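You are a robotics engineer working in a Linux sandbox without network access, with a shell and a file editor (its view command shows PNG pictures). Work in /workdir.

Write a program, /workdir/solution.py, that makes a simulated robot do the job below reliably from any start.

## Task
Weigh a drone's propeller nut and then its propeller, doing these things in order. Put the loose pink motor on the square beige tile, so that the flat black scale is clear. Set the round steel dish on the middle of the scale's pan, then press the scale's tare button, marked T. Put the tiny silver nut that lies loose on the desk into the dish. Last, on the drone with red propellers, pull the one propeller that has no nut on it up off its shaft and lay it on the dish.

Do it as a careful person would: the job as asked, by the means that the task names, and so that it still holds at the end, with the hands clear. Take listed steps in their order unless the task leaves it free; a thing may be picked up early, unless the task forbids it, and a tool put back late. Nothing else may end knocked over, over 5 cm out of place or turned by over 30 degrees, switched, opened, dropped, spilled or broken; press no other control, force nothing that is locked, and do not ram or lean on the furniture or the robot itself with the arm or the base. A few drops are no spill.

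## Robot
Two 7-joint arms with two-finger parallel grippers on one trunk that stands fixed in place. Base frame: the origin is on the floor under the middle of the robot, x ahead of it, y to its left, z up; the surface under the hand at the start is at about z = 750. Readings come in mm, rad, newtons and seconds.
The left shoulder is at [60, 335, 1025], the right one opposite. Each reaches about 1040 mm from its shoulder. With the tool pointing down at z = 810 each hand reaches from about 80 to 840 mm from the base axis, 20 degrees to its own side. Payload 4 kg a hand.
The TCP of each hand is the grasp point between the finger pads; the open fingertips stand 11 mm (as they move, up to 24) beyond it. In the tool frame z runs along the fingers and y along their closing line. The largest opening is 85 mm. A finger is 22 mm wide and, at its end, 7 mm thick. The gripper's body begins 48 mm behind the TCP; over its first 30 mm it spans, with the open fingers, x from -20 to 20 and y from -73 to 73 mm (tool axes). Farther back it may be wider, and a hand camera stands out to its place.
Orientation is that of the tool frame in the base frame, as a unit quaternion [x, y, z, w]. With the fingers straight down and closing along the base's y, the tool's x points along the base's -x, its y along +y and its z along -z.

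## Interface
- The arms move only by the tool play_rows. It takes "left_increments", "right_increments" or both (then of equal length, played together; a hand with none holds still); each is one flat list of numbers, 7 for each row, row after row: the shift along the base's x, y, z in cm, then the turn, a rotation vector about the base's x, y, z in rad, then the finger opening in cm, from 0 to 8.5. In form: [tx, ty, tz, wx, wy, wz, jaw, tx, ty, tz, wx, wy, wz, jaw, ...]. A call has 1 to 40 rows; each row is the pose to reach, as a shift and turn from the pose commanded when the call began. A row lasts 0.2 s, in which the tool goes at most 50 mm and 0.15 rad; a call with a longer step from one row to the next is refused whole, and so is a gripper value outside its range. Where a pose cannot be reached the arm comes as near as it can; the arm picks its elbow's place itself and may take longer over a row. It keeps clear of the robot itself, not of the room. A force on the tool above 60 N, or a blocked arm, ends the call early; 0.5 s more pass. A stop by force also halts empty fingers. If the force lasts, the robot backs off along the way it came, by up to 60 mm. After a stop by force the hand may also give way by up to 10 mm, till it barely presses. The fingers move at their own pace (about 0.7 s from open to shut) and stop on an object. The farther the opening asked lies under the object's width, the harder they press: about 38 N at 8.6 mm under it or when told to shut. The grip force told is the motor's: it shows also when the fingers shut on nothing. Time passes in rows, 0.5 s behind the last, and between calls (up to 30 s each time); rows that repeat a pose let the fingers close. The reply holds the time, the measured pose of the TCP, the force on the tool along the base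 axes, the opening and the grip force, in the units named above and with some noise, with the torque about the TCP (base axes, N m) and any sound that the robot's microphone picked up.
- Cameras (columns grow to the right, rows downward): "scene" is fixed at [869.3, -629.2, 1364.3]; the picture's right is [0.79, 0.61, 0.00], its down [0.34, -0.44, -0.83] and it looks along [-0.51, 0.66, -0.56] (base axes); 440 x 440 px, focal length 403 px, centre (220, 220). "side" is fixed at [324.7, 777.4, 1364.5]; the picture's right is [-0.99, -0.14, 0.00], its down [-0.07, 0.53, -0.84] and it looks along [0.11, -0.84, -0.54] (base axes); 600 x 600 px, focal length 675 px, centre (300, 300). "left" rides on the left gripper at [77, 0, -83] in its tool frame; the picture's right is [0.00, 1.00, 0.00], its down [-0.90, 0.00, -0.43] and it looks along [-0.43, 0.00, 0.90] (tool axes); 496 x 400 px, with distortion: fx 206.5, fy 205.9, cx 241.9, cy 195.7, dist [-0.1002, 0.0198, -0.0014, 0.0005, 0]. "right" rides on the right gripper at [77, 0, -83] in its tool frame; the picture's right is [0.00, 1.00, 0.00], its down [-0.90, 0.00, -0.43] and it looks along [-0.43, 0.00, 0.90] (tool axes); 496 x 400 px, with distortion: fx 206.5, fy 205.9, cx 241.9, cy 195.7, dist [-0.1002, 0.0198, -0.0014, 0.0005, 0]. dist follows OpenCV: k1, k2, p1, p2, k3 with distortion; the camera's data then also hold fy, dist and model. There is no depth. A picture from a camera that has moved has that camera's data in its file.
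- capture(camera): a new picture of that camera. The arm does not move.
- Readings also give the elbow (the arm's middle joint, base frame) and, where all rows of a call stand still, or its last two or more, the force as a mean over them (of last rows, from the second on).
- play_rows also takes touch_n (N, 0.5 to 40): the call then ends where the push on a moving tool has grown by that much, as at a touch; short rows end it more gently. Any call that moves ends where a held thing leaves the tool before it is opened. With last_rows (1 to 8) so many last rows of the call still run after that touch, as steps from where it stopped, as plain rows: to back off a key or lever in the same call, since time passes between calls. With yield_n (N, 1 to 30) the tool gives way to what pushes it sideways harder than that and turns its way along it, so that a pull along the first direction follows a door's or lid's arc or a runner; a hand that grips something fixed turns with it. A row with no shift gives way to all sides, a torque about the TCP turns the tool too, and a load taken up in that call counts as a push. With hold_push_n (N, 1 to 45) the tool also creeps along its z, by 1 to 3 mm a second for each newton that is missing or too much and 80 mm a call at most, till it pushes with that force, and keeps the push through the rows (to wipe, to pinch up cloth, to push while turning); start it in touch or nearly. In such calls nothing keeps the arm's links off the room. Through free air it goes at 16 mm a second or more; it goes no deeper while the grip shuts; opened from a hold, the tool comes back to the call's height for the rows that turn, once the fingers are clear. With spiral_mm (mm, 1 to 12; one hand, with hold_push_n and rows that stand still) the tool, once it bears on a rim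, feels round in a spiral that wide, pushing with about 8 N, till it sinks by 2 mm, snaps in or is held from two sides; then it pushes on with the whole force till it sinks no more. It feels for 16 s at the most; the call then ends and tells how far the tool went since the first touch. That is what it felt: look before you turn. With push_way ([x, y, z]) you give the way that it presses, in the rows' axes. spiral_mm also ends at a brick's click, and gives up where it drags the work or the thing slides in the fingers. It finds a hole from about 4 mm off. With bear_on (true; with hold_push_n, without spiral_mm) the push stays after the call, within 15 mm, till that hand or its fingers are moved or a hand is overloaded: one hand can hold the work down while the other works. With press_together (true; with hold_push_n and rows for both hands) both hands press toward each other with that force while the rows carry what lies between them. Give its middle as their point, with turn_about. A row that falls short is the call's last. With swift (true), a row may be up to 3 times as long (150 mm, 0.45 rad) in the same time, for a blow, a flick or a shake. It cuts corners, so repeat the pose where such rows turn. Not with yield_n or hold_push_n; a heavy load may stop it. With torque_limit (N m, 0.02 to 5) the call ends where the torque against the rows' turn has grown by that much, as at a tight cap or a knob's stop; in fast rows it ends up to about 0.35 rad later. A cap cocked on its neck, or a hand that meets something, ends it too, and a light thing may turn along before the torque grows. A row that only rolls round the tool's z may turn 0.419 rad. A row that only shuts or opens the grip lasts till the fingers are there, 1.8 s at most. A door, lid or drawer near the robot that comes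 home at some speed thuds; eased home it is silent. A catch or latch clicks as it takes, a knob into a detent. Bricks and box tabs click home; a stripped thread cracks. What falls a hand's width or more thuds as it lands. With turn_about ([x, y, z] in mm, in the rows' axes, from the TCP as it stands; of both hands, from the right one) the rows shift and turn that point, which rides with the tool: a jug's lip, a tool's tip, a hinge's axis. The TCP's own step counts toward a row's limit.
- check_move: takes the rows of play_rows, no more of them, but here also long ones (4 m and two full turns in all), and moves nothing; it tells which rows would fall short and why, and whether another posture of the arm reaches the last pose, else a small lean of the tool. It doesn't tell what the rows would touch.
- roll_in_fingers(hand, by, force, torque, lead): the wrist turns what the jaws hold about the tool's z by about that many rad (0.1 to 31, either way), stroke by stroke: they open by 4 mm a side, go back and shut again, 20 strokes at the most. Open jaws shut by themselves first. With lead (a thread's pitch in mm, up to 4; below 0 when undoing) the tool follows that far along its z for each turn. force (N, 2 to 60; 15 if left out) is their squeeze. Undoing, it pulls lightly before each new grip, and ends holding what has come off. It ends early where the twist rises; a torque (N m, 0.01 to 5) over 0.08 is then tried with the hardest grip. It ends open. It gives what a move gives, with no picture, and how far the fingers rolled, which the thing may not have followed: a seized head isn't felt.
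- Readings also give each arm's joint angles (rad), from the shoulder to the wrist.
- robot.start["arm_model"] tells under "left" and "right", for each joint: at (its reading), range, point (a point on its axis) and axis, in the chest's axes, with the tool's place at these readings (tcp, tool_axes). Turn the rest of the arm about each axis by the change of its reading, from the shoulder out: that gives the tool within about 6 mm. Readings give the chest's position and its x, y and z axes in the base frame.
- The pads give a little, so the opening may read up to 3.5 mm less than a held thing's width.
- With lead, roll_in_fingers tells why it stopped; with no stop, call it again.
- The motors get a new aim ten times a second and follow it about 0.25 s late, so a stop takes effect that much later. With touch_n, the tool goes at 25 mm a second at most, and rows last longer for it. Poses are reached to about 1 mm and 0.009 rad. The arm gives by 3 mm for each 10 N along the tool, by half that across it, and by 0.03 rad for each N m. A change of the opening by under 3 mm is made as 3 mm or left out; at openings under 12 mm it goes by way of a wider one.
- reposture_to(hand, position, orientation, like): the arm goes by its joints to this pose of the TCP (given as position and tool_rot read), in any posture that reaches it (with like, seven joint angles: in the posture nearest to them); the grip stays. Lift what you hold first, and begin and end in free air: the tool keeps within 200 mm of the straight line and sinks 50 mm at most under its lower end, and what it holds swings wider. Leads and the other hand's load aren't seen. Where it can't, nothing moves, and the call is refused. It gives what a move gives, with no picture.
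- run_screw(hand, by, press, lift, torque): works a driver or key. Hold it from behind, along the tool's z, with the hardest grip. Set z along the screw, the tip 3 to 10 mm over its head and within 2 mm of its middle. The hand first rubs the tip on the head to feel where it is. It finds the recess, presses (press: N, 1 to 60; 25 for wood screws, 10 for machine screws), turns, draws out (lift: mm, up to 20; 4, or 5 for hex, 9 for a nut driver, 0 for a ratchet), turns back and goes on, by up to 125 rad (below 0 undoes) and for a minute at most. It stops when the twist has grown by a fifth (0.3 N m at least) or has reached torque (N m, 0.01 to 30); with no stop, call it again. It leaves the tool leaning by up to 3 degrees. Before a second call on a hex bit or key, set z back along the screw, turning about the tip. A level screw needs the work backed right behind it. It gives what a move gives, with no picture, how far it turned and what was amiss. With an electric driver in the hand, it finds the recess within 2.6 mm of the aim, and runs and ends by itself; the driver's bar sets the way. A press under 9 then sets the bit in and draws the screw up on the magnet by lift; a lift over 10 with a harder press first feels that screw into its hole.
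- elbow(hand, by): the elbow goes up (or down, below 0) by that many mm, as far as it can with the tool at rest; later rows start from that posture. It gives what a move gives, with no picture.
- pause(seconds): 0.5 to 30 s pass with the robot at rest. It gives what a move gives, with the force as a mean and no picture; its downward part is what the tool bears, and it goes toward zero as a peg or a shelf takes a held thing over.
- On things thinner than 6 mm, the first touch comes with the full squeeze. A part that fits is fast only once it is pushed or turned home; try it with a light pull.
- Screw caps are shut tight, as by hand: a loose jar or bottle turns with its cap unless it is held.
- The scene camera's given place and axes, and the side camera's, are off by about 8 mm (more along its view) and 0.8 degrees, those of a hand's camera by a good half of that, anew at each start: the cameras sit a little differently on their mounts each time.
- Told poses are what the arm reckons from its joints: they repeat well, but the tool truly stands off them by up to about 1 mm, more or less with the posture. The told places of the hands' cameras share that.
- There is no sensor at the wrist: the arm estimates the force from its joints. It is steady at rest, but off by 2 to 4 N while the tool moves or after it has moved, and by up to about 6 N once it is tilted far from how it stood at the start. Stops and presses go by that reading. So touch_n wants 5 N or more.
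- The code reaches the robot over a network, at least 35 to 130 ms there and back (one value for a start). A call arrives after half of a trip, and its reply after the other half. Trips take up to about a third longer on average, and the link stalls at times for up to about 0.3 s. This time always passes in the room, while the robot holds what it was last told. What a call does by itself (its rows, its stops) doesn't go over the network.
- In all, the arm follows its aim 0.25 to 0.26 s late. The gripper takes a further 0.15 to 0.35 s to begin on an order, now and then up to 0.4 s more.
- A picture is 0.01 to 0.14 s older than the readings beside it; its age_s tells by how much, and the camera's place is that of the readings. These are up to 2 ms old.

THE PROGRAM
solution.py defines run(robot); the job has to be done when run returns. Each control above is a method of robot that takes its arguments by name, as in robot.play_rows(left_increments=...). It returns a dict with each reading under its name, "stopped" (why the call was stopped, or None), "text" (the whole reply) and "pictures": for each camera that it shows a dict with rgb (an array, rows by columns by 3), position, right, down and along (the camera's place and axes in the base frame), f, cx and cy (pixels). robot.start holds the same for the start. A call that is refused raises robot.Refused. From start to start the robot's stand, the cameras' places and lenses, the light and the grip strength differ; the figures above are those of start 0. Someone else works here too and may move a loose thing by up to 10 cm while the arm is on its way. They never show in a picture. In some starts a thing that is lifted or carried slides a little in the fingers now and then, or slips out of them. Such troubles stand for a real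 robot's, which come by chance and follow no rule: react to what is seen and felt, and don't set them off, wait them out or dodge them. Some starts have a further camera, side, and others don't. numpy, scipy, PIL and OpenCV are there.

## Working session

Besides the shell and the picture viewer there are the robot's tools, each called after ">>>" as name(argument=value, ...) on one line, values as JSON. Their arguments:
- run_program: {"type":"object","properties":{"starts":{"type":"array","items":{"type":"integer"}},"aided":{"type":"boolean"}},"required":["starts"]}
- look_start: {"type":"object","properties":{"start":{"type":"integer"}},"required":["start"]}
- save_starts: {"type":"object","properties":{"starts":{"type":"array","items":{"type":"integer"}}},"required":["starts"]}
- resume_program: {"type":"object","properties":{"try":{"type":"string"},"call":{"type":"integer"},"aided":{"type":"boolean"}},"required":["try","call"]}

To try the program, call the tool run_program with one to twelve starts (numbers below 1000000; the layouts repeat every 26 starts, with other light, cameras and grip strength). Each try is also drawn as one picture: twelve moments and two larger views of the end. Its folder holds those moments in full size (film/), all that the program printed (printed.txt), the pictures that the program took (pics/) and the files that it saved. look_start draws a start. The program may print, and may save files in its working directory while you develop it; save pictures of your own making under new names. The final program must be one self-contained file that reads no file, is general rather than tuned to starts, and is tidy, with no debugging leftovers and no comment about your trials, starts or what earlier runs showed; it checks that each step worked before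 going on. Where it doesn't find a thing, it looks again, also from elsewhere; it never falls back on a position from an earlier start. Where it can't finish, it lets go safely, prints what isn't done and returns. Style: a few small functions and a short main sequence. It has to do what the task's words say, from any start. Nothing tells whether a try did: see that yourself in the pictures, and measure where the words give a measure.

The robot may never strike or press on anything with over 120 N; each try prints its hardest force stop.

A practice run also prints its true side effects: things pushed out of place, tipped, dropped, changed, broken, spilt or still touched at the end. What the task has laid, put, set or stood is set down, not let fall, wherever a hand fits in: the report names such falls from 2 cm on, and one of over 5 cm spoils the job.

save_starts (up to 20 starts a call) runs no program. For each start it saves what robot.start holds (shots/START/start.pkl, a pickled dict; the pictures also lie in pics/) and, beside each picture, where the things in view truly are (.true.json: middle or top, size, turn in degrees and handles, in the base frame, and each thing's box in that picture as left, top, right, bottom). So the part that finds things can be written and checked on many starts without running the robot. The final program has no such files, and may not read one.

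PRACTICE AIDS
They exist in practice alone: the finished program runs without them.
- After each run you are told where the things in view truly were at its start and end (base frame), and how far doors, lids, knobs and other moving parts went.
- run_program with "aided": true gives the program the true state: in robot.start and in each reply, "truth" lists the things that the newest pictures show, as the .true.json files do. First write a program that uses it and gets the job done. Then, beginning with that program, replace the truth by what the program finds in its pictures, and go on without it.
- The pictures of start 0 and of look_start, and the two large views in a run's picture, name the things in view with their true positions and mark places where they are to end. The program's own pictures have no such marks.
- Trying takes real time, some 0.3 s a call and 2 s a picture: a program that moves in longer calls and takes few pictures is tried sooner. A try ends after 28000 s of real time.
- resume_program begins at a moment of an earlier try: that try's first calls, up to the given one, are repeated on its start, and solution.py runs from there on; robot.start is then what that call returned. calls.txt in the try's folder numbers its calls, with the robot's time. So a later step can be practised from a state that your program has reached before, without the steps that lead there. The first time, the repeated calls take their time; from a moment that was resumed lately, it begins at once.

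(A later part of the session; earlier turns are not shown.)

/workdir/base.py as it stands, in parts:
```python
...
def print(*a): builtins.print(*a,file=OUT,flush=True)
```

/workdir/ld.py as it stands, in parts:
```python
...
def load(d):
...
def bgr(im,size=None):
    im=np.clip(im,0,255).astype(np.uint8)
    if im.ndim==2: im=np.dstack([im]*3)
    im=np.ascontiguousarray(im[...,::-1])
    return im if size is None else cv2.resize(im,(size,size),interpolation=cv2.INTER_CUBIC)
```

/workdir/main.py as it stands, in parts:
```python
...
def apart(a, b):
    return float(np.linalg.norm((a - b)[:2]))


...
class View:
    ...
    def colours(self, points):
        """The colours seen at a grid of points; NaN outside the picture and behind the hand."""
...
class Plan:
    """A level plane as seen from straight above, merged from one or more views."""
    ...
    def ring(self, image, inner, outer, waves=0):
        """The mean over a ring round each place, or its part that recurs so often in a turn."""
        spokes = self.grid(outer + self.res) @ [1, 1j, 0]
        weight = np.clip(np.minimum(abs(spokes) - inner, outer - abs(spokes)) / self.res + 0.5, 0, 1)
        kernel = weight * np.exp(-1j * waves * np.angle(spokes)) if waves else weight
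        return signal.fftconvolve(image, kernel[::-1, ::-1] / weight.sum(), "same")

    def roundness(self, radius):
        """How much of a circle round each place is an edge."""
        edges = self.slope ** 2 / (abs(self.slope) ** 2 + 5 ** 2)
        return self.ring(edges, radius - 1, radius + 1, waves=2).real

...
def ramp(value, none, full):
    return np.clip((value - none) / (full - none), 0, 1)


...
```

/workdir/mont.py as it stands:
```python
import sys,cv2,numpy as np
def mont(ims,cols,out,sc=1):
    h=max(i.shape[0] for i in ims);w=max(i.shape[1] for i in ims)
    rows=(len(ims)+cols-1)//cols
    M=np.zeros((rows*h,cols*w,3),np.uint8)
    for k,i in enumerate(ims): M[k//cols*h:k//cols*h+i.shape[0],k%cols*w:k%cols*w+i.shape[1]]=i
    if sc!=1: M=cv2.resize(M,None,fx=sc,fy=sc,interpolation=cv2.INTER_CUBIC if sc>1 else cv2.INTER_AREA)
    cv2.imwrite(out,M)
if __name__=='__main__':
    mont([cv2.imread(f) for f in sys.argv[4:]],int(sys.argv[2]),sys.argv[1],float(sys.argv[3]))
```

>>> run_program(starts=[0,3,7], aided=true)

```text
start 0: the program ran to its end; ended at 455 s after 199 calls; force stops 0; side effects: none; picture: runs/010_start0/film.png
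truly, at the start (base frame, mm): spare 2306 motor middle [390.0, 50.0, 774.0], turned -90.0 degrees; ceramic charging tile top [750.0, -10.0, 756.0], turned -90.0 degrees; parts dish middle [380.0, 240.0, 762.0], turned -90.0 degrees; kitchen scale pan top [398.0, 50.0, 768.0], turned -90.0 degrees; kitchen scale tare button middle [294.0, -5.0, 769.0], slid to -0.0 (shut 0.0, open 2.0); propeller nut middle [410.0, -100.0, 754.0], turned -90.0 degrees; nut dish top [380.0, 240.0, 757.0], turned -90.0 degrees; red drone nose starboard motor middle [365.0, -241.0, 776.0], turned to 0.0 degrees (shut 0.0, open 360.0); red nose starboard propeller middle [358.0, -250.0, 786.0], turned -90.0 degrees; red drone nose strap tab middle [426.0, -303.0, 796.0], turned to -0.0 degrees (shut 0.0, open 70.0); propeller nut middle [497.0, -263.0, 794.0], turned -90.0 degrees; red tail starboard propeller middle [494.0, -251.0, 786.0], turned -90.0 degrees; red drone nose battery strap middle [422.0, -328.0, 790.0], slid to -0.0 (shut -3.0, open 3.0); tied strap bundle middle [481.0, -203.0, 770.0], turned -88.0 degrees; red drone tail starboard motor middle [497.0, -263.0, 776.0], turned to -0.3 degrees (shut 0.0, open 360.0); red drone power socket middle [515.0, -351.0, 807.0], turned to 8.0 degrees (shut -15.0, open 45.0)
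truly, at the end (base frame, mm): spare 2306 motor middle [741.0, -10.0, 762.0], turned -90.0 degrees; ceramic charging tile top [750.0, -10.0, 756.0], turned -90.0 degrees; parts dish middle [399.0, 53.0, 780.0], turned -87.0 degrees; kitchen scale pan top [398.0, 50.0, 768.0], turned -90.0 degrees; kitchen scale tare button middle [294.0, -5.0, 769.0], slid to -0.0 (shut 0.0, open 2.0); propeller nut middle [400.0, 54.0, 779.0], turned -89.0 degrees; nut dish top [399.0, 53.0, 775.0], turned -87.0 degrees; red drone nose starboard motor middle [365.0, -241.0, 776.0], turned to 0.0 degrees (shut 0.0, open 360.0); red drone tail strap tab middle [457.0, -385.0, 797.0], turned to -0.0 degrees (shut 0.0, open 70.0); propeller nut middle [336.0, -419.0, 793.0], turned -89.0 degrees; propeller nut middle [373.0, -474.0, 795.0], turned -90.0 degrees; red drone tail battery strap middle [461.0, -360.0, 792.0], slid to -0.0 (shut -3.0, open 3.0); propeller nut middle [468.0, -441.0, 793.0], turned -90.0 degrees; red drone nose battery strap middle [422.0, -328.0, 790.0], slid to -0.0 (shut -3.0, open 3.0); red nose port propeller middle [340.0, -431.0, 786.0], turned -89.0 degrees; amber nose starboard propeller middle [377.0, -462.0, 788.0], turned -90.0 degrees
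truly, parts that move: kitchen scale tare button slides from 0 (shut) to 2 (open) mm: -0 at the start, -0 to 1.5 on the way, -0 at the end; red drone nose starboard motor turns from 0 (shut) to 360 (open) degrees: 0 at the start, 0 to 0 on the way, 0 at the end; red drone nose strap tab turns from 0 (shut) to 70 (open) degrees: -0 at the start, -0 to -0 on the way, -0 at the end; red drone nose battery strap slides from -3 (shut) to 3 (open) mm: -0 at the start, -0 to -0 on the way, -0 at the end; red drone tail starboard motor turns from 0 (shut) to 360 (open) degrees: -0.3 at the start, -0.3 to -0.3 on the way, -0.3 at the end; red drone power socket turns from -15 (shut) to 45 (open) degrees: 8 at the start, 8 to 8 on the way, 8 at the end; red drone tail strap tab turns from 0 (shut) to 70 (open) degrees: -0 at the start, -0 to -0 on the way, -0 at the end; red drone tail battery strap slides from -3 (shut) to 3 (open) mm: -0 at the start, -0 to -0 on the way, -0 at the end
Not done: nut in the dish, propeller on the dish (the nut could not be put on the dish).

start 3: the program ran to its end; ended at 499 s after 217 calls; force stops 0; side effects: none; picture: runs/010_start3/film.png
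truly, at the start (base frame, mm): spare 2306 motor middle [390.0, 50.0, 774.0], turned -90.0 degrees; ceramic charging tile top [750.0, -10.0, 756.0], turned -90.0 degrees; parts dish middle [380.0, 240.0, 762.0], turned -90.0 degrees; kitchen scale pan top [398.0, 50.0, 768.0], turned -90.0 degrees; kitchen scale tare button middle [294.0, -5.0, 769.0], slid to -0.0 (shut 0.0, open 2.0); propeller nut middle [410.0, -100.0, 754.0], turned -90.0 degrees; nut dish top [380.0, 240.0, 757.0], turned -90.0 degrees; red drone nose starboard motor middle [365.0, -241.0, 776.0], turned to 0.0 degrees (shut 0.0, open 360.0); yellow battery middle [545.0, 150.0, 768.0], turned -90.0 degrees; battery checker middle [565.0, 250.0, 766.0], turned 0.0 degrees; red nose starboard propeller middle [358.0, -250.0, 786.0], turned -90.0 degrees; red drone nose strap tab middle [427.0, -303.0, 796.0], turned to -0.0 degrees (shut 0.0, open 70.0); propeller nut middle [497.0, -263.0, 794.0], turned -90.0 degrees; blue battery middle [635.0, 150.0, 766.0], turned -90.0 degrees; charge lead plug middle [612.0, 214.0, 754.0], turned -180.0 degrees; radio pitch stick middle [626.0, 364.0, 814.0], turned to -0.0 degrees (shut -25.0, open 25.0)
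truly, at the end (base frame, mm): spare 2306 motor middle [743.0, -9.0, 762.0], turned -97.0 degrees; ceramic charging tile top [750.0, -10.0, 756.0], turned -90.0 degrees; parts dish middle [398.0, 51.0, 780.0], turned -89.0 degrees; kitchen scale pan top [398.0, 50.0, 768.0], turned -90.0 degrees; kitchen scale tare button middle [294.0, -5.0, 769.0], slid to -0.0 (shut 0.0, open 2.0); propeller nut middle [398.0, 51.0, 779.0], turned -90.0 degrees; nut dish top [398.0, 51.0, 775.0], turned -89.0 degrees; red drone nose starboard motor middle [365.0, -241.0, 776.0], turned to 0.0 degrees (shut 0.0, open 360.0); red drone tail strap tab middle [457.0, -385.0, 797.0], turned to -0.0 degrees (shut 0.0, open 70.0); propeller nut middle [336.0, -419.0, 793.0], turned -89.0 degrees; propeller nut middle [373.0, -474.0, 795.0], turned -90.0 degrees; red drone tail battery strap middle [461.0, -360.0, 792.0], slid to -0.0 (shut -3.0, open 3.0); propeller nut middle [468.0, -441.0, 793.0], turned -90.0 degrees; red drone nose battery strap middle [422.0, -328.0, 790.0], slid to -0.0 (shut -3.0, open 3.0); red nose port propeller middle [340.0, -431.0, 786.0], turned -89.0 degrees; amber nose starboard propeller middle [377.0, -462.0, 788.0], turned -90.0 degrees
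truly, parts that move: kitchen scale tare button slides from 0 (shut) to 2 (open) mm: -0 at the start, -0 to 1.5 on the way, -0 at the end; red drone nose starboard motor turns from 0 (shut) to 360 (open) degrees: 0 at the start, 0 to 0 on the way, 0 at the end; red drone nose strap tab turns from 0 (shut) to 70 (open) degrees: -0 at the start, -0 to -0 on the way, -0 at the end; radio pitch stick turns from -25 (shut) to 25 (open) degrees: -0 at the start, -0 to -0 on the way, -0 at the end; red drone tail strap tab turns from 0 (shut) to 70 (open) degrees: -0 at the start, -0 to -0 on the way, -0 at the end; red drone tail battery strap slides from -3 (shut) to 3 (open) mm: -0 at the start, -0 to -0 on the way, -0 at the end; red drone nose battery strap slides from -3 (shut) to 3 (open) mm: -0 at the start, -0 to -0 on the way, -0 at the end; spare 2306 motor bell turns from 0 (shut) to 360 (open) degrees: 0 at the start, 0 to 0.5 on the way, 0.5 at the end
Not done: nut in the dish, propeller on the dish (the nut could not be put on the dish).

start 7: the program ran to its end; ended at 440 s after 199 calls; force stops 0; side effects: none; picture: runs/010_start7/film.png
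truly, at the start (base frame, mm): spare 2306 motor middle [440.0, 50.0, 774.0], turned -90.0 degrees; ceramic charging tile top [800.0, -10.0, 756.0], turned -90.0 degrees; parts dish middle [430.0, 240.0, 762.0], turned -90.0 degrees; kitchen scale pan top [448.0, 50.0, 768.0], turned -90.0 degrees; kitchen scale tare button middle [344.0, -5.0, 769.0], slid to -0.0 (shut 0.0, open 2.0); propeller nut middle [460.0, -100.0, 754.0], turned -90.0 degrees; nut dish top [430.0, 240.0, 757.0], turned -90.0 degrees; red drone nose starboard motor middle [415.0, -241.0, 776.0], turned to 0.0 degrees (shut 0.0, open 360.0); yellow battery middle [595.0, 150.0, 768.0], turned -90.0 degrees; spare 2306 motor bell middle [448.0, 50.0, 787.0], turned to 0.0 degrees (shut 0.0, open 360.0); battery checker middle [615.0, 250.0, 766.0], turned 0.0 degrees; propeller nut middle [547.0, -263.0, 794.0], turned -90.0 degrees; kitchen scale middle [430.0, 50.0, 759.0], turned -90.0 degrees; charge lead plug middle [662.0, 214.0, 754.0], turned 180.0 degrees; red drone nose strap tab middle [476.0, -303.0, 796.0], turned to -0.0 degrees (shut 0.0, open 70.0); red tail starboard propeller middle [544.0, -251.0, 786.0], turned -90.0 degrees
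truly, at the end (base frame, mm): spare 2306 motor middle [791.0, -10.0, 762.0], turned -95.0 degrees; ceramic charging tile top [800.0, -10.0, 756.0], turned -90.0 degrees; parts dish middle [449.0, 53.0, 780.0], turned -90.0 degrees; kitchen scale pan top [448.0, 50.0, 768.0], turned -90.0 degrees; kitchen scale tare button middle [344.0, -5.0, 769.0], slid to -0.0 (shut 0.0, open 2.0); propeller nut middle [449.0, 52.0, 779.0], turned -90.0 degrees; nut dish top [449.0, 53.0, 775.0], turned -90.0 degrees; red drone nose starboard motor middle [415.0, -241.0, 776.0], turned to 0.0 degrees (shut 0.0, open 360.0); propeller nut middle [386.0, -419.0, 793.0], turned -89.0 degrees; red nose port propeller middle [390.0, -431.0, 786.0], turned -89.0 degrees; propeller nut middle [423.0, -474.0, 795.0], turned -90.0 degrees; amber nose starboard propeller middle [427.0, -462.0, 788.0], turned -90.0 degrees; red drone nose port motor middle [386.0, -419.0, 775.0], turned to 0.3 degrees (shut 0.0, open 360.0); red drone tail strap tab middle [507.0, -385.0, 797.0], turned to -0.0 degrees (shut 0.0, open 70.0); red drone nose battery strap middle [472.0, -328.0, 790.0], slid to -0.0 (shut -3.0, open 3.0); red drone nose strap tab middle [476.0, -303.0, 796.0], turned to -0.0 degrees (shut 0.0, open 70.0)
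truly, parts that move: kitchen scale tare button slides from 0 (shut) to 2 (open) mm: -0 at the start, -0 to 1.6 on the way, -0 at the end; red drone nose starboard motor turns from 0 (shut) to 360 (open) degrees: 0 at the start, 0 to 0 on the way, 0 at the end; spare 2306 motor bell turns from 0 (shut) to 360 (open) degrees: 0 at the start, -0.2 to 0.1 on the way, 0.1 at the end; red drone nose strap tab turns from 0 (shut) to 70 (open) degrees: -0 at the start, -0 to -0 on the way, -0 at the end; red drone nose port motor turns from 0 (shut) to 360 (open) degrees: 0.3 at the start, 0.3 to 0.3 on the way, 0.3 at the end; red drone tail strap tab turns from 0 (shut) to 70 (open) degrees: -0 at the start, -0 to -0 on the way, -0 at the end; red drone nose battery strap slides from -3 (shut) to 3 (open) mm: -0 at the start, -0 to -0 on the way, -0 at the end; charger stop button slides from 0 (shut) to 2 (open) mm: -0 at the start, -0 to -0 on the way, -0 at the end
Not done: nut in the dish, propeller on the dish (the nut could not be put on the dish).
```

```bash
cd /workdir; grep -v "TRUE tile\|look" runs/010_start0/out.txt | cut -c1-170 | sed -n 14,175p
```

```text
  11 l 22.9 [394.3, 197.0, 973.2] d [-175.3   40.7  -87.8] w 85.1 0.0 Fz -0.3
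  13 l 25.3 [640.3, 63.5, 991.1] d [ 245.1 -133.1   18. ] w 85.1 0.1 Fz -1.8
  15 l 27.8 [365.1, 171.5, 983.1] d [-274.2  107.9   -7.5] w 85.1 0.0 Fz -0.4
  SEE tile 6 0.85 [750. -10. 756.] 0 | 0.49 [642. 448. 756.] 0 | 0.29 [302. 166. 756.] 0 | 0.24 [566. 432. 756.] 0
  17 l 32.1 [611.5, 1.6, 980.5] d [ 246.4 -169.9   -2.4] w 85.1 0.0 Fz 0.4
  18 l 33.5 [612.0, 1.6, 966.5] d [ -0.   -0.  -14.4] w 85.1 0.1 Fz 3.1
  SEE tile 1 0.85 [750. -11. 756.] 0
  SEE motor 6 0.96 [398.  49. 789.] 0 | 0.42 [ 495. -266.  777.] 0 | 0.33 [600. 213. 771.] 0 | 0.29 [548. -17. 771.] 0
  20 l 38.1 [611.8, 1.5, 971.5] d [0.  0.  4.7] w 85.1 0.1 Fz -0.4
  21 l 40.6 [332.4, 74.9, 973.9] d [-278.5   73.     2.4] w 85.1 0.2 Fz 0.2
  22 l 43.6 [334.0, 75.2, 919.2] d [  0.9  -0.4 -54.8] w 85.1 0.2 Fz 1.2
  SEE motor 1 0.98 [398.5  50.  789. ] 0
  24 l 47.3 [387.5, 53.3, 916.3] d [ 53.9 -21.3  -2.7] w 48.4 0.0 Fz -0.2
  25 l 51.8 [388.3, 54.0, 825.4] d [  0.4   0.6 -91.1] w 48.4 0.2 Fz 2.7
  27 l 57.3 [388.1, 53.0, 791.8] d [ -0.4  -0.1 -62.2] w 48.4 0.0 Fz 2.0 stopped in row 24 (left hand): the force on the tool changed by as much as 
  28 l 58.1 [387.9, 53.6, 800.6] d [-0.1  0.   9. ] w 48.4 0.0 Fz -0.1
  29 l 60.4 [387.8, 53.3, 800.6] d [0. 0. 0.] w 28.8 29.3 Fz 0.7
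  30 l 61.6 [388.1, 53.1, 815.3] d [ 0.1  0.1 14.6] w 28.8 30.0 Fz 0.0
      TRUE motor [390.0, 49.0, 788.0] -90.0 1
  31 l 65.5 [739.9, -6.4, 814.9] d [351.3 -60.2  -0.1] w 28.8 29.8 Fz 0.3
      TRUE motor [742.0, -10.0, 788.0] -90.0 1
  32 l 70.2 [739.7, -6.6, 788.8] d [  0.   -0.2 -48.7] w 28.8 30.1 Fz 3.9 stopped in row 21 (left hand): the force on the tool changed by as much as 
      TRUE motor [741.0, -11.0, 762.0] -90.0 1
  33 l 71.1 [739.0, -7.0, 789.5] d [-0.1 -0.1  1.5] w 28.8 29.8 Fz 2.2
      TRUE motor [741.0, -11.0, 763.0] -90.0 0
  34 l 72.7 [739.2, -6.5, 789.6] d [0. 0. 0.] w 48.4 0.2 Fz 0.7
      TRUE motor [741.0, -10.0, 762.0] -90.0 0
  35 l 74.3 [738.9, -6.3, 849.9] d [ 0.  0. 60.] w 48.4 0.0 Fz 0.4
  36 l 75.5 [739.1, -6.4, 965.5] d [  0.    0.  116.2] w 85.1 0.1 Fz 0.5
  37 l 81.5 [611.6, 1.0, 967.1] d [-127.6    7.     0.6] w 85.1 0.1 Fz 1.2
  SEE tile 1 0.86 [750. -11. 756.] 0
  39 l 87.0 [723.9, 0.5, 966.9] d [112.4   0.1  -0. ] w 85.1 0.0 Fz 1.4
  40 l 90.6 [724.3, 1.2, 899.4] d [  0.1   0.6 -67.8] w 85.1 0.1 Fz 2.4
  SEE motor 1 0.63 [750.  -10.5 777. ] 0
  SEE scale 6 0.80 [397.  51. 768.] 0 | 0.46 [748. 450. 768.] -171 | 0.37 [337. 132. 768.] -120 | 0.37 [403. 144. 768.] 96
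  42 l 93.9 [723.5, 2.0, 970.8] d [ 0.   0.  71.7] w 85.1 0.0 Fz 1.3
  43 l 97.1 [267.6, 67.6, 972.5] d [-456.3   66.3    1.9] w 85.1 0.1 Fz 1.2
  44 l 100.2 [267.7, 68.4, 914.4] d [ -0.4   0.7 -58.6] w 85.1 0.1 Fz 1.3
  SEE scale 1 1.06 [398.5  49.5 768. ] 0 | 0.41 [329.5 136.5 768. ] -124 | 0.32 [448. 153. 768.] 171 | 0.26 [347.5  94.5 768. ] -138
  SEE dish 6 0.92 [380. 239. 774.] 0 | 0.35 [ 441. -243.  774.] 0 | 0.32 [562. 249. 774.] 0 | 0.30 [100. 310. 774.] 0
  46 l 107.8 [267.8, 68.0, 972.9] d [ 0.   0.  58.3] w 85.1 0.1 Fz -1.4
  47 l 109.9 [314.7, 265.2, 973.1] d [ 47.5 196.5   1. ] w 85.1 0.0 Fz -0.4
  48 l 113.5 [315.5, 264.6, 904.8] d [  0.6  -0.7 -69. ] w 85.1 0.0 Fz 1.5
  SEE dish 1 0.96 [381.  239.5 774. ] 0 | 0.20 [303.  210.5 774. ] 0
  50 l 118.4 [392.6, 304.7, 902.7] d [77.1 40.8 -1.7] w 27.5 0.0 Fz 0.0
  51 l 121.8 [392.2, 305.6, 837.2] d [  0.    0.7 -65.4] w 27.5 0.0 Fz 2.1
  53 l 129.5 [389.2, 281.6, 778.9] d [ -4.6 -28.7 -71.5] w 27.5 0.0 Fz 1.3 stopped in row 35 (left hand): the force on the tool changed by as much as 
  54 l 130.3 [389.0, 283.4, 782.7] d [0.4 1.4 3.7] w 27.5 0.0 Fz 0.7
  55 l 132.1 [389.7, 282.9, 783.8] d [0. 0. 0.] w 5.5 36.1 Fz 2.6
      TRUE dish [382.0, 241.0, 762.0] -87.0 1
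  56 l 134.5 [389.7, 282.6, 826.2] d [-0.1 -0.2 43.5] w 5.5 36.5 Fz -0.8
      TRUE dish [382.0, 241.0, 803.0] -88.0 4
  57 l 136.9 [405.6, 94.2, 827.1] d [  16.7 -188.3    1.1] w 5.5 36.1 Fz -0.1
      TRUE dish [398.0, 53.0, 803.0] -88.0 4
  58 l 141.2 [406.2, 94.5, 804.4] d [  0.1   0.1 -59.8] w 5.5 36.1 Fz 1.9 stopped in row 18 (left hand): the force on the tool changed by as much as 
      TRUE dish [399.0, 53.0, 781.0] -88.0 3
  59 l 142.0 [406.2, 95.2, 805.3] d [ 0.1 -0.   1.5] w 5.5 35.9 Fz -0.7
      TRUE dish [399.0, 54.0, 782.0] -87.0 4
  60 l 143.6 [406.1, 95.1, 805.4] d [0. 0. 0.] w 27.9 0.1 Fz 0.1
      TRUE dish [399.0, 53.0, 780.0] -87.0 0
  61 l 145.0 [409.7, 117.2, 861.2] d [ 3.9 22.1 55.6] w 27.9 0.0 Fz -0.4
  62 l 146.7 [409.7, 117.2, 972.0] d [  0.    0.  111.1] w 84.7 0.1 Fz 1.7
  63 l 148.8 [268.6, 66.8, 973.2] d [-141.   -50.4    0.7] w 84.7 0.0 Fz -0.5
  64 l 152.0 [269.3, 67.0, 914.1] d [  0.1   0.  -59.3] w 84.7 0.1 Fz 1.0
  SEE scale 1 1.04 [398.5  49.5 768. ] 0 | 0.47 [482.5 106.5 768. ] 26 | 0.31 [328.   28.5 768. ] -176 | 0.30 [356.5 102.  768. ] 135
  66 l 157.9 [268.8, 66.2, 920.6] d [0.  0.  6.8] w 84.7 0.1 Fz 0.5
  67 l 161.3 [333.1, 75.3, 921.9] d [64.3  8.8  1.5] w 84.7 0.0 Fz -0.4
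  SEE dish 1 0.98 [399.3  53.  792. ] 0 | 0.37 [303.8  92.  774. ] 0 | 0.23 [361.3 127.5 792. ] 0
  69 l 162.9 [332.8, 75.5, 939.6] d [ 0.   0.  17.3] w 84.7 0.1 Fz -1.3
  70 l 166.2 [270.2, 70.3, 937.6] d [-63.4  -5.1  -1.7] w 84.7 0.0 Fz 1.9
  SEE scale 1 0.92 [397.8  50.  768. ] 0 | 0.41 [481.8 107.  768. ] 26 | 0.40 [492.3 162.5 768. ] 51 | 0.32 [328.8  30.5 768. ] -178
  72 l 174.7 [293.3, -4.7, 938.5] d [ 23.6 -75.3   1.3] w 0.0 30.9 Fz -0.7
  73 l 180.7 [294.0, -4.8, 807.0] d [   0.5   -0.3 -131.5] w 0.0 30.2 Fz 1.3
  74 l 184.2 [293.6, -5.5, 792.6] d [ -0.2  -0.2 -23. ] w 0.0 27.5 Fz 2.3 heard: click stopped in row 14 (left hand): the force on the tool changed by as much as 
  75 l 185.0 [294.6, -4.5, 806.4] d [ 0.2  0.5 14.4] w 0.0 30.6 Fz 0.2
  76 l 186.4 [294.1, -4.6, 915.7] d [  0.    0.  108.9] w 85.1 0.1 Fz 0.3
  77 l 190.3 [267.8, 66.8, 913.7] d [-26.2  72.   -1.8] w 85.1 0.1 Fz 0.6
  SEE scale 1 0.99 [397.8  50.  768. ] 0 | 0.43 [481.8 107.  768. ] 26 | 0.28 [327.3  27.5 768. ] -174 | 0.27 [439.8  65.  768. ] -178
  ZERO True
  79 l 195.9 [267.3, 67.3, 1022.4] d [  0.   0. 109.] w 85.1 0.0 Fz -1.0
  80 l 198.6 [401.1, 400.0, 1023.6] d [132.7 332.7   1.6] w 85.1 0.0 Fz 1.1
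  81 r 199.7 [400.1, -400.0, 1024.1] d [0. 0. 0.] w 85.1 0.0 Fz -1.5
  82 r 202.5 [399.5, -400.2, 974.3] d [ -0.5  -0.4 -50.1] w 85.1 0.1 Fz 0.0
  83 r 206.7 [476.0, -150.3, 1012.8] d [ 76.7 250.2  38.9] w 85.1 0.0 Fz -2.4
  85 r 209.1 [424.9, -266.1, 982.3] d [ -51.3 -116.   -30.2] w 85.1 0.0 Fz -1.6
  87 r 211.8 [569.2, -156.0, 1061.7] d [144.5 109.9  78.9] w 85.1 0.1 Fz -0.6
  89 r 214.7 [395.0, -197.3, 973.5] d [-174.6  -40.9  -88.5] w 85.1 0.2 Fz 0.0
  91 r 217.0 [639.6, -63.8, 990.6] d [244.4 133.4  17.7] w 85.1 0.1 Fz 0.8
  93 r 219.6 [365.5, -171.7, 983.7] d [-273.5 -107.6   -7. ] w 85.1 0.1 Fz 0.1
  95 r 223.1 [335.7, 29.9, 983.7] d [-29.8 201.3   0.3] w 85.1 0.1 Fz 0.2
  96 r 226.3 [336.0, 30.0, 923.7] d [ -0.   -0.3 -60.1] w 85.1 0.0 Fz -0.1
  SEE dish 1 0.95 [399.3  54.5 792. ] 0 | 0.32 [326.8 110.5 774. ] 0 | 0.23 [323.8  39.  774. ] 0
  SEE nut 6 0.85 [ 410. -100.  754.] 0 | 0.79 [ 358. -395.  772.] 0 | 0.69 [ 378. -268.  754.] 0 | 0.57 [663. 370. 779.] 0
  98 r 231.5 [335.4, 29.5, 975.3] d [ 0.   0.  50.2] w 85.1 0.1 Fz -1.9
  99 r 233.1 [346.9, -123.1, 973.1] d [  11.  -153.    -1.4] w 85.1 0.1 Fz 0.6
  100 r 238.6 [346.0, -123.9, 855.3] d [  -0.5   -0.4 -117.5] w 85.1 0.1 Fz 1.7
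  SEE nut 1 0.81 [410.5 -99.  754. ] 0 | 0.47 [301.5 -11.  779. ] 0 | 0.35 [ 519.5 -208.   754. ] 0 | 0.29 [ 460.5 -198.5  754. ] 0
  102 r 240.5 [346.7, -123.7, 864.4] d [0.  0.  8.6] w 23.5 0.0 Fz 0.3
  103 r 244.0 [410.3, -98.6, 864.0] d [63.8 24.7 -0.4] w 24.0 0.1 Fz -2.4
  104 r 246.1 [410.3, -99.3, 833.5] d [  0.2  -0.4 -30. ] w 23.5 0.1 Fz 0.4
  106 r 254.2 [410.9, -99.1, 774.2] d [  0.2   0.3 -67.5] w 23.5 0.1 Fz 1.1 stopped in row 37 (right hand): the force on the tool changed by as much as
  107 r 255.0 [410.8, -99.1, 776.5] d [-0.1  0.1  2. ] w 24.0 0.1 Fz 0.0
  108 r 257.1 [410.8, -99.1, 776.5] d [0. 0. 0.] w 9.7 26.1 Fz -0.2
      TRUE nut [411.0, -100.0, 754.0] -90.0 0
  109 r 259.8 [410.7, -99.3, 824.0] d [ 0.  -0.  47.5] w 9.7 26.0 Fz -0.9
      TRUE nut [411.0, -100.0, 801.0] -90.0 0
  110 r 262.0 [398.8, 55.1, 823.7] d [-11.4 153.8  -0. ] w 9.7 26.5 Fz -1.9
      TRUE nut [399.0, 54.0, 801.0] -90.0 0
  111 r 266.1 [399.7, 54.7, 801.4] d [ -0.   -0.1 -54.7] w 9.7 26.3 Fz 0.6 stopped in row 17 (right hand): the force on the tool changed by as much as
      TRUE nut [400.0, 54.0, 779.0] -90.0 0
  112 r 266.9 [399.6, 54.8, 802.6] d [-0.  -0.1  1.5] w 9.7 26.1 Fz -0.5
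      TRUE nut [400.0, 54.0, 780.0] -89.0 1
  113 r 268.5 [399.6, 54.7, 802.6] d [0. 0. 0.] w 23.5 0.1 Fz -0.4
      TRUE nut [400.0, 54.0, 779.0] -89.0 0
  114 r 270.1 [399.3, 54.6, 863.2] d [ 0.  0. 60.] w 23.5 0.0 Fz -2.5
  115 r 271.6 [399.1, 54.5, 923.4] d [ 0.   0.  60.5] w 85.1 0.1 Fz -1.4
  116 r 275.1 [335.5, 31.4, 924.2] d [-63.4 -23.4   0.2] w 85.1 0.0 Fz -1.6
  SEE dish 1 0.96 [398.8  54.5 792. ] 0 | 0.32 [324.8 110.  774. ] 0 | 0.23 [323.3  39.5 774. ] 0
  118 r 276.7 [335.6, 31.4, 923.9] d [-0.3  0.2  0. ] w 85.1 0.1 Fz -1.6
  119 r 279.2 [334.5, 31.5, 880.2] d [ -0.4   0.2 -43.3] w 85.1 0.0 Fz 1.7
  SEE nut 1 0.73 [298.8   1.5 779. ] 0 | 0.64 [399.8  55.  779. ] 0 | 0.54 [297.3  42.5 772. ] 0 | 0.42 [474.3  68.5 754. ] 0
  121 r 285.2 [235.7, -22.3, 880.5] d [-99.3 -53.4   0.4] w 85.1 0.0 Fz 0.5
  SEE nut 1 0.65 [293.8  45.  754. ] 0 | 0.62 [293.3  -1.  779. ] 0 | 0.30 [211.8  47.  754. ] 0 | 0.25 [216.3 -28.5 779. ] 0
  123 r 288.4 [230.4, 22.0, 880.7] d [-5.5 43.9  0. ] w 85.1 0.0 Fz -0.6
  124 r 290.2 [229.8, 21.7, 855.9] d [ -0.2  -0.4 -25.1] w 85.1 0.0 Fz 2.3
  SEE nut 1 0.67 [294.3  42.  772. ] 0 | 0.58 [293.3   1.5 779. ] 0 | 0.29 [216.3  78.5 754. ] 0
  126 r 292.1 [229.9, 21.7, 863.4] d [0. 0. 8.] w 24.0 0.0 Fz 1.3
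  127 r 295.6 [294.5, 41.5, 864.2] d [64.4 20.3  0.6] w 24.0 0.1 Fz -2.4
  128 r 297.7 [293.7, 42.6, 834.6] d [ -0.2   0.5 -30.2] w 24.0 0.3 Fz 0.4
  130 r 304.0 [294.8, 42.1, 792.4] d [  0.6  -0.6 -68.6] w 24.0 0.5 Fz -0.7 stopped in row 28 (right hand): the force on the tool changed by as much as
      TRUE nut [400.0, 54.0, 778.0] -89.0 0
  131 r 304.9 [294.8, 42.3, 794.3] d [ 0.1 -0.1  2. ] w 24.0 0.0 Fz -0.5
      TRUE nut [400.0, 54.0, 779.0] -89.0 0
  132 r 306.5 [294.9, 42.3, 794.4] d [0. 0. 0.] w 3.5 0.1 Fz -0.5
  133 r 308.1 [294.9, 42.3, 794.4] d [0. 0. 0.] w 23.5 0.0 Fz -0.3
  134 r 309.7 [295.1, 41.6, 854.2] d [ 0.  0. 60.] w 23.5 0.0 Fz -1.4
  135 r 311.2 [294.3, 42.2, 924.0] d [ 0.   0.  69.5] w 85.1 0.1 Fz 0.3
  136 r 314.0 [335.7, 30.2, 923.6] d [ 40.9 -11.1  -0.4] w 85.1 0.1 Fz -1.1
  SEE dish 1 0.96 [398.8  54.  792. ] 0 | 0.32 [325.3 111.  774. ] 0 | 0.25 [323.8  39.  774. ] 0
  138 r 319.8 [230.9, 19.3, 923.2] d [-104.5  -11.4    0. ] w 85.1 0.0 Fz 1.4
  139 r 322.3 [230.9, 19.3, 880.6] d [  0.3  -0.5 -42.6] w 85.1 0.1 Fz 0.0
  SEE nut 1 0.66 [294.3  42.8 754. ] 0 | 0.60 [293.3   1.3 779. ] 0 | 0.41 [205.3  79.8 754. ] 0 | 0.31 [402.3  15.3 779. ] 0
  141 r 326.5 [295.0, 42.4, 880.8] d [63.4 23.5  0.1] w 23.5 0.1 Fz 0.4
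  142 r 329.2 [294.0, 42.7, 833.8] d [ -0.7   0.4 -46.8] w 23.5 0.1 Fz -0.9
  144 r 335.4 [294.1, 42.9, 792.5] d [  0.3   0.1 -67.8] w 23.5 0.1 Fz 0.9 stopped in row 27 (right hand): the force on the tool changed by as much as
      TRUE nut [400.0, 54.0, 778.0] -89.0 0
  145 r 336.2 [294.0, 43.0, 794.3] d [0.  0.1 2. ] w 23.5 0.0 Fz -0.3
      TRUE nut [400.0, 54.0, 779.0] -89.0 0
  146 r 338.0 [294.0, 43.1, 794.3] d [0. 0. 0.] w 3.5 0.1 Fz -0.2
  147 r 339.6 [294.0, 43.1, 794.3] d [0. 0. 0.] w 23.5 0.0 Fz -0.4
  148 r 341.2 [294.6, 42.6, 854.4] d [ 0.  0. 60.] w 23.5 0.1 Fz -0.6
  149 r 342.7 [294.3, 42.9, 923.3] d [ 0.   0.  69.3] w 85.1 0.0 Fz -0.5
  150 r 345.6 [334.7, 30.8, 924.3] d [ 40.9 -12.3   0.3] w 85.1 0.0 Fz 0.2
  SEE dish 1 0.96 [398.8  54.  792. ] 0 | 0.32 [321.8  92.  774. ] 0 | 0.23 [323.8  39.5 774. ] 0
  152 r 351.3 [231.8, 19.5, 923.5] d [-104.2  -11.2   -0. ] w 85.1 0.0 Fz -2.8
  153 r 353.8 [229.3, 19.8, 880.9] d [ -1.3   0.1 -42.9] w 85.1 0.0 Fz -1.6
  SEE nut 1 0.67 [294.6  42.5 772. ] 0 | 0.55 [293.1   1.  779. ] 0 | 0.42 [203.6  76.5 754. ] 0 | 0.30 [403.6  15.  779. ] 0
  155 r 358.1 [295.4, 42.2, 881.1] d [65.3 22.7  0.1] w 24.0 0.1 Fz -0.2
  156 r 360.8 [293.9, 42.3, 833.2] d [ -0.8   0.3 -47.1] w 24.0 0.0 Fz -2.4
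  158 r 366.9 [294.6, 42.7, 792.2] d [  0.7   0.2 -67.2] w 23.5 0.0 Fz 0.9 stopped in row 27 (right hand): the force on the tool changed by as much as
      TRUE nut [400.0, 54.0, 778.0] -89.0 0
  159 r 367.8 [294.4, 43.2, 793.7] d [-0.1 -0.   2. ] w 24.0 0.1 Fz 0.9
```

```bash
cd /workdir && cat > t5.py <<'E'
from ld import *
def top(v,c,reach,res):
    st=np.arange(-round(reach/res),round(reach/res)+1)*res
    return np.nan_to_num(v.colours(c+np.dstack(np.meshgrid(st,st,[0],indexing='ij'))),nan=80)
if __name__=='__main__':
  ims=[]
  for s in (0,3,7):
    V=load(f'runs/010_start{s}');print([(i,v.tag) for i,v in enumerate(V) if i>5][:34])
    def add(v,p,z,r,res): ims.append(bgr(top(v,np.r_[p[:2],z],r,res),220))
    E=V[-1].T;S=V[0].T
    m=[i for i,v in enumerate(V) if v.tag=='motor'];d=[i for i,v in enumerate(V) if v.tag=='dish'];n=[i for i,v in enumerate(V) if v.tag=='nut'];sc=[i for i,v in enumerate(V) if v.tag=='scale']
    add(V[m[0]+1],S['motor']+[8,0,0],789,90,.5);add(V[m[-1]],E['motor']+[8,0,0],777,30,.25);add(V[d[0]+1],S['dish'],774,70,.5);add(V[sc[-2]],S['pan']+[-104,0,0],768,70,.5);add(V[sc[-1]],S['pan']+[-104,0,0],768,70,.5)
    add(V[n[0]+1],S['nut'],754,30,.25);add(V[n[1]],E['nut'],779,50,.25);add(V[n[1]],E['nut'],779,130,1)
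  mont(ims,8,'v/a.png')
E
python3 t5.py; sed -n '2,4p' t5.py >> ld.py
```

```text
[(6, 'tile'), (7, 'motor'), (8, ''), (9, 'tile'), (10, 'motor'), (11, 'scale'), (12, 'dish'), (13, ''), (14, 'scale'), (15, 'dish'), (16, 'scale'), (17, 'scale'), (18, ''), (19, ''), (20, ''), (21, ''), (22, ''), (23, ''), (24, 'dish'), (25, 'nut'), (26, ''), (27, 'dish'), (28, 'nut'), (29, 'nut'), (30, 'nut'), (31, ''), (32, 'dish'), (33, 'nut'), (34, ''), (35, 'dish'), (36, 'nut'), (37, ''), (38, 'dish'), (39, 'nut')]
[(6, 'tile'), (7, 'motor'), (8, ''), (9, 'tile'), (10, 'motor'), (11, 'motor'), (12, ''), (13, 'tile'), (14, 'motor'), (15, 'scale'), (16, 'dish'), (17, ''), (18, 'scale'), (19, 'dish'), (20, 'scale'), (21, 'scale'), (22, ''), (23, ''), (24, ''), (25, ''), (26, ''), (27, ''), (28, 'dish'), (29, 'nut'), (30, ''), (31, 'dish'), (32, 'nut'), (33, 'nut'), (34, 'nut'), (35, ''), (36, 'dish'), (37, 'nut'), (38, ''), (39, 'dish')]
[(6, 'tile'), (7, 'motor'), (8, ''), (9, 'tile'), (10, 'motor'), (11, 'scale'), (12, 'dish'), (13, ''), (14, 'scale'), (15, 'dish'), (16, 'scale'), (17, 'scale'), (18, ''), (19, ''), (20, ''), (21, ''), (22, ''), (23, ''), (24, 'dish'), (25, 'nut'), (26, ''), (27, 'dish'), (28, 'nut'), (29, 'nut'), (30, 'nut'), (31, ''), (32, 'dish'), (33, 'nut'), (34, ''), (35, 'dish'), (36, 'nut'), (37, ''), (38, 'dish'), (39, 'nut')]
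```

View /workdir/v/a.png

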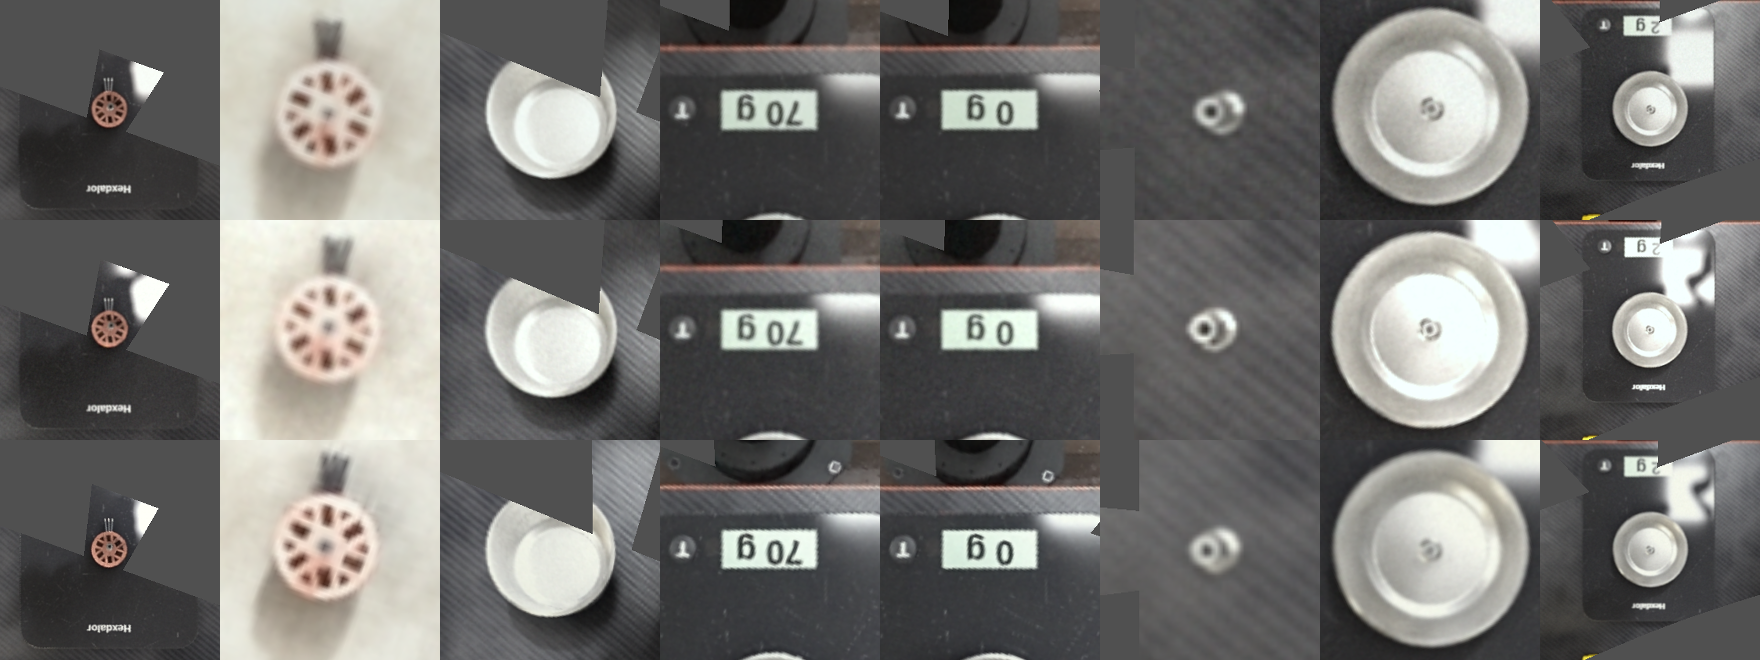

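```bash
cd /workdir && cat > t7.py <<'E'
from ld import *
np.set_printoptions(precision=2)
for d in ['runs/010_start0','runs/010_start3','runs/010_start7','runs/009_start9','runs/009_start11']:
    V=load(d);print(d)
    R=[v for v in V if v.name=='right']
    n=[v for v in R if v.tag=='nut'][:2]
    for nm,vs in [('sv',R[:6])]+[('c',[v]) for v in n]+[('p',[v]) for v in R if v.tag=='prop'][:1]:
        t=vs[-1].T['nut'];sv=len(vs)>1
        P=Plan(vs,np.r_[400,0,t[2]] if sv else np.r_[vs[0].eye[:2],t[2]],450 if sv else 110,1 if sv else .5)
        g=abs(P.slope);k,gr,ti=P.ring(g,0,6),P.ring(g,8.5,13),P.ring(P.tint,0,13)
        r=P.roundness(6);r2=P.ring(P.slope**2/(g**2+2.5**2),5,7,2).real
        r3=P.ring(P.slope**2/(g+1e-3),1,7,2).real/(P.ring(g,1,7)+.3)
        s=r2*ramp(k/(gr+1),1,3)
        pk=(s==ndimage.maximum_filter(s,15))&(s>.42)&(P.points[...,0]>230)
        for i,j in sorted(zip(*np.nonzero(pk)),key=lambda q:-s[q])[:7]:
            print(' ',nm,'TRUE ' if apart(P.points[i,j],t)<5 else 'false',P.points[i,j,:2].round(),np.array([r[i,j],r2[i,j],r3[i,j],k[i,j],gr[i,j],k[i,j]/(gr[i,j]+.5),ti[i,j]]))
E
python3 t7.py
```

```text
runs/010_start0
  sv TRUE  [ 410. -100.] [ 0.85  0.91  0.74 12.65  1.85  5.39  3.15]
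  sv false [ 355. -408.] [ 0.75  0.79  0.74 23.98  5.96  3.71 29.62]
  sv false [ 378. -268.] [ 0.69  0.73  0.84 25.47  6.67  3.55 20.77]
  sv false [536. 359.] [ 0.49  0.64  0.82 11.81  2.64  3.76  1.81]
  sv false [791.  85.] [ 0.42  0.51  0.37 12.4   2.9   3.65 12.56]
  sv false [730. 116.] [ 0.71  0.85  0.86 10.69  3.98  2.39 30.54]
  sv false [730. 141.] [ 0.63  0.75  0.81 11.2   4.06  2.45 42.28]
  c TRUE  [410. -99.] [ 0.82  0.86  0.76 19.9   2.59  6.44  2.96]
  c false [ 478. -206.] [ 0.39  0.47  0.47 13.78  1.95  5.62  1.17]
  c false [ 520. -208.] [ 0.34  0.45  0.75 13.55  1.12  8.36  0.91]
  c TRUE  [400.  55.] [ 0.64  0.69  0.6  17.69  2.46  5.98  7.24]
  c false [301.  43.] [ 0.66  0.67  0.7  30.56  8.56  3.37  8.72]
  c false [299.   2.] [ 0.54  0.55  0.49 22.6   2.55  7.4   1.4 ]
runs/010_start3
  sv TRUE  [ 410. -101.] [ 0.89  0.93  0.76 16.2   1.95  6.61  3.82]
  sv false [ 353. -410.] [ 0.73  0.77  0.76 21.67  6.21  3.23 32.92]
  sv false [289.  69.] [ 0.69  0.75  0.64 18.44  5.33  3.16 11.96]
  sv false [537. 357.] [ 0.51  0.66  0.84 14.35  2.38  4.98  2.12]
  sv false [ 377. -270.] [ 0.63  0.67  0.83 28.19  8.76  3.04 21.65]
  sv false [740. 183.] [ 0.49  0.58  0.5  14.13  2.77  4.31 11.19]
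  sv false [663. 399.] [0.66 0.82 0.77 8.92 2.7  2.78 1.86]
  c TRUE  [ 410. -101.] [ 0.9   0.92  0.79 30.82  3.62  7.49  4.46]
  c false [298.   0.] [ 0.73  0.76  0.6  27.86  3.85  6.41  1.65]
  c TRUE  [398.  51.] [ 0.6   0.66  0.61 20.73  1.83  8.88 10.9 ]
  c false [300.  41.] [ 0.62  0.64  0.66 33.05  9.71  3.24 10.75]
runs/010_start7
  sv TRUE  [ 459. -101.] [ 0.8   0.86  0.69 10.42  2.27  3.76  1.94]
  sv false [ 429. -269.] [ 0.71  0.79  0.87 18.69  4.88  3.47 31.04]
  sv false [ 405. -410.] [ 0.69  0.74  0.82 17.2   5.23  3.   31.79]
  sv false [590. 357.] [0.38 0.64 0.79 8.01 1.36 4.3  3.62]
  sv false [ 806. -174.] [ 0.53  0.63  0.79 13.63  2.13  5.19  3.09]
  sv false [785. 114.] [ 0.76  0.9   0.86  9.8   3.47  2.47 35.36]
  sv false [841.  80.] [ 0.51  0.69  0.73  6.5   1.62  3.07 10.82]
  c TRUE  [ 459. -101.] [ 0.88  0.92  0.79 20.66  2.26  7.49  2.98]
  c false [ 528. -207.] [ 0.42  0.51  0.44 12.76  2.25  4.65  2.97]
  c false [349.   0.] [ 0.77  0.8   0.54 20.64  3.4   5.29  2.27]
  c TRUE  [450.  52.] [ 0.56  0.63  0.61 11.86  2.56  3.87  6.31]
  c false [347.  42.] [ 0.47  0.49  0.29 22.89  6.28  3.38 10.17]
runs/009_start9
  sv TRUE  [ 410. -102.] [ 0.86  0.9   0.7  14.69  2.24  5.35  3.66]
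  sv false [ 354. -409.] [ 0.68  0.74  0.68 19.51  5.34  3.34 33.17]
  sv false [ 378. -269.] [ 0.63  0.69  0.69 24.46  6.94  3.29 23.77]
  sv false [742. 182.] [ 0.58  0.67  0.48 12.12  2.81  3.67 11.7 ]
  sv false [538. 355.] [ 0.46  0.61  0.87 11.72  2.3   4.18  5.54]
  sv false [589. 405.] [ 0.45  0.52  0.63 19.15  1.59  9.14  6.  ]
  sv false [790.  83.] [ 0.4   0.49  0.46 12.53  3.01  3.58 13.35]
  c TRUE  [ 409. -101.] [ 0.82  0.85  0.73 25.16  3.02  7.15  3.33]
  c false [ 479. -209.] [ 0.38  0.46  0.34 15.46  2.46  5.23  3.53]
  c false [ 461. -200.] [ 0.54  0.61  0.57 13.81  4.62  2.69  3.57]
  c TRUE  [ 411. -100.] [ 0.86  0.9   0.66 23.05  2.94  6.71  3.6 ]
  p false [ 378. -268.] [ 0.48  0.52  0.47 23.3   6.05  3.56 38.57]
runs/009_start11
  sv TRUE  [410. -52.] [ 0.91  0.94  0.78 16.23  2.07  6.31  5.62]
  sv false [788. 139.] [ 0.66  0.74  0.62 12.97  2.85  3.88 10.5 ]
  sv false [739. 238.] [ 0.5   0.63  0.68 12.49  3.16  3.41 14.89]
  sv false [ 378. -217.] [ 0.59  0.63  0.82 26.49  6.83  3.61 33.96]
  sv false [829. 165.] [0.56 0.74 0.77 6.95 2.01 2.77 3.01]
  sv false [471. 128.] [ 0.41  0.45  0.41 20.58  4.77  3.9   2.64]
  sv false [ 354. -356.] [ 0.65  0.72  0.7  20.02  8.03  2.35 32.37]
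  c TRUE  [409. -50.] [ 0.9   0.92  0.84 27.89  3.53  6.92  3.69]
  c false [ 460. -149.] [ 0.56  0.65  0.53 13.72  3.8   3.19  2.8 ]
  c false [ 478. -155.] [ 0.39  0.47  0.54 13.26  2.17  4.97  1.88]
  c TRUE  [411. -49.] [ 0.9   0.93  0.72 24.97  3.3   6.58  4.13]
  p false [ 459. -242.] [ 0.42  0.45  0.49 28.6   8.55  3.16 24.56]
```

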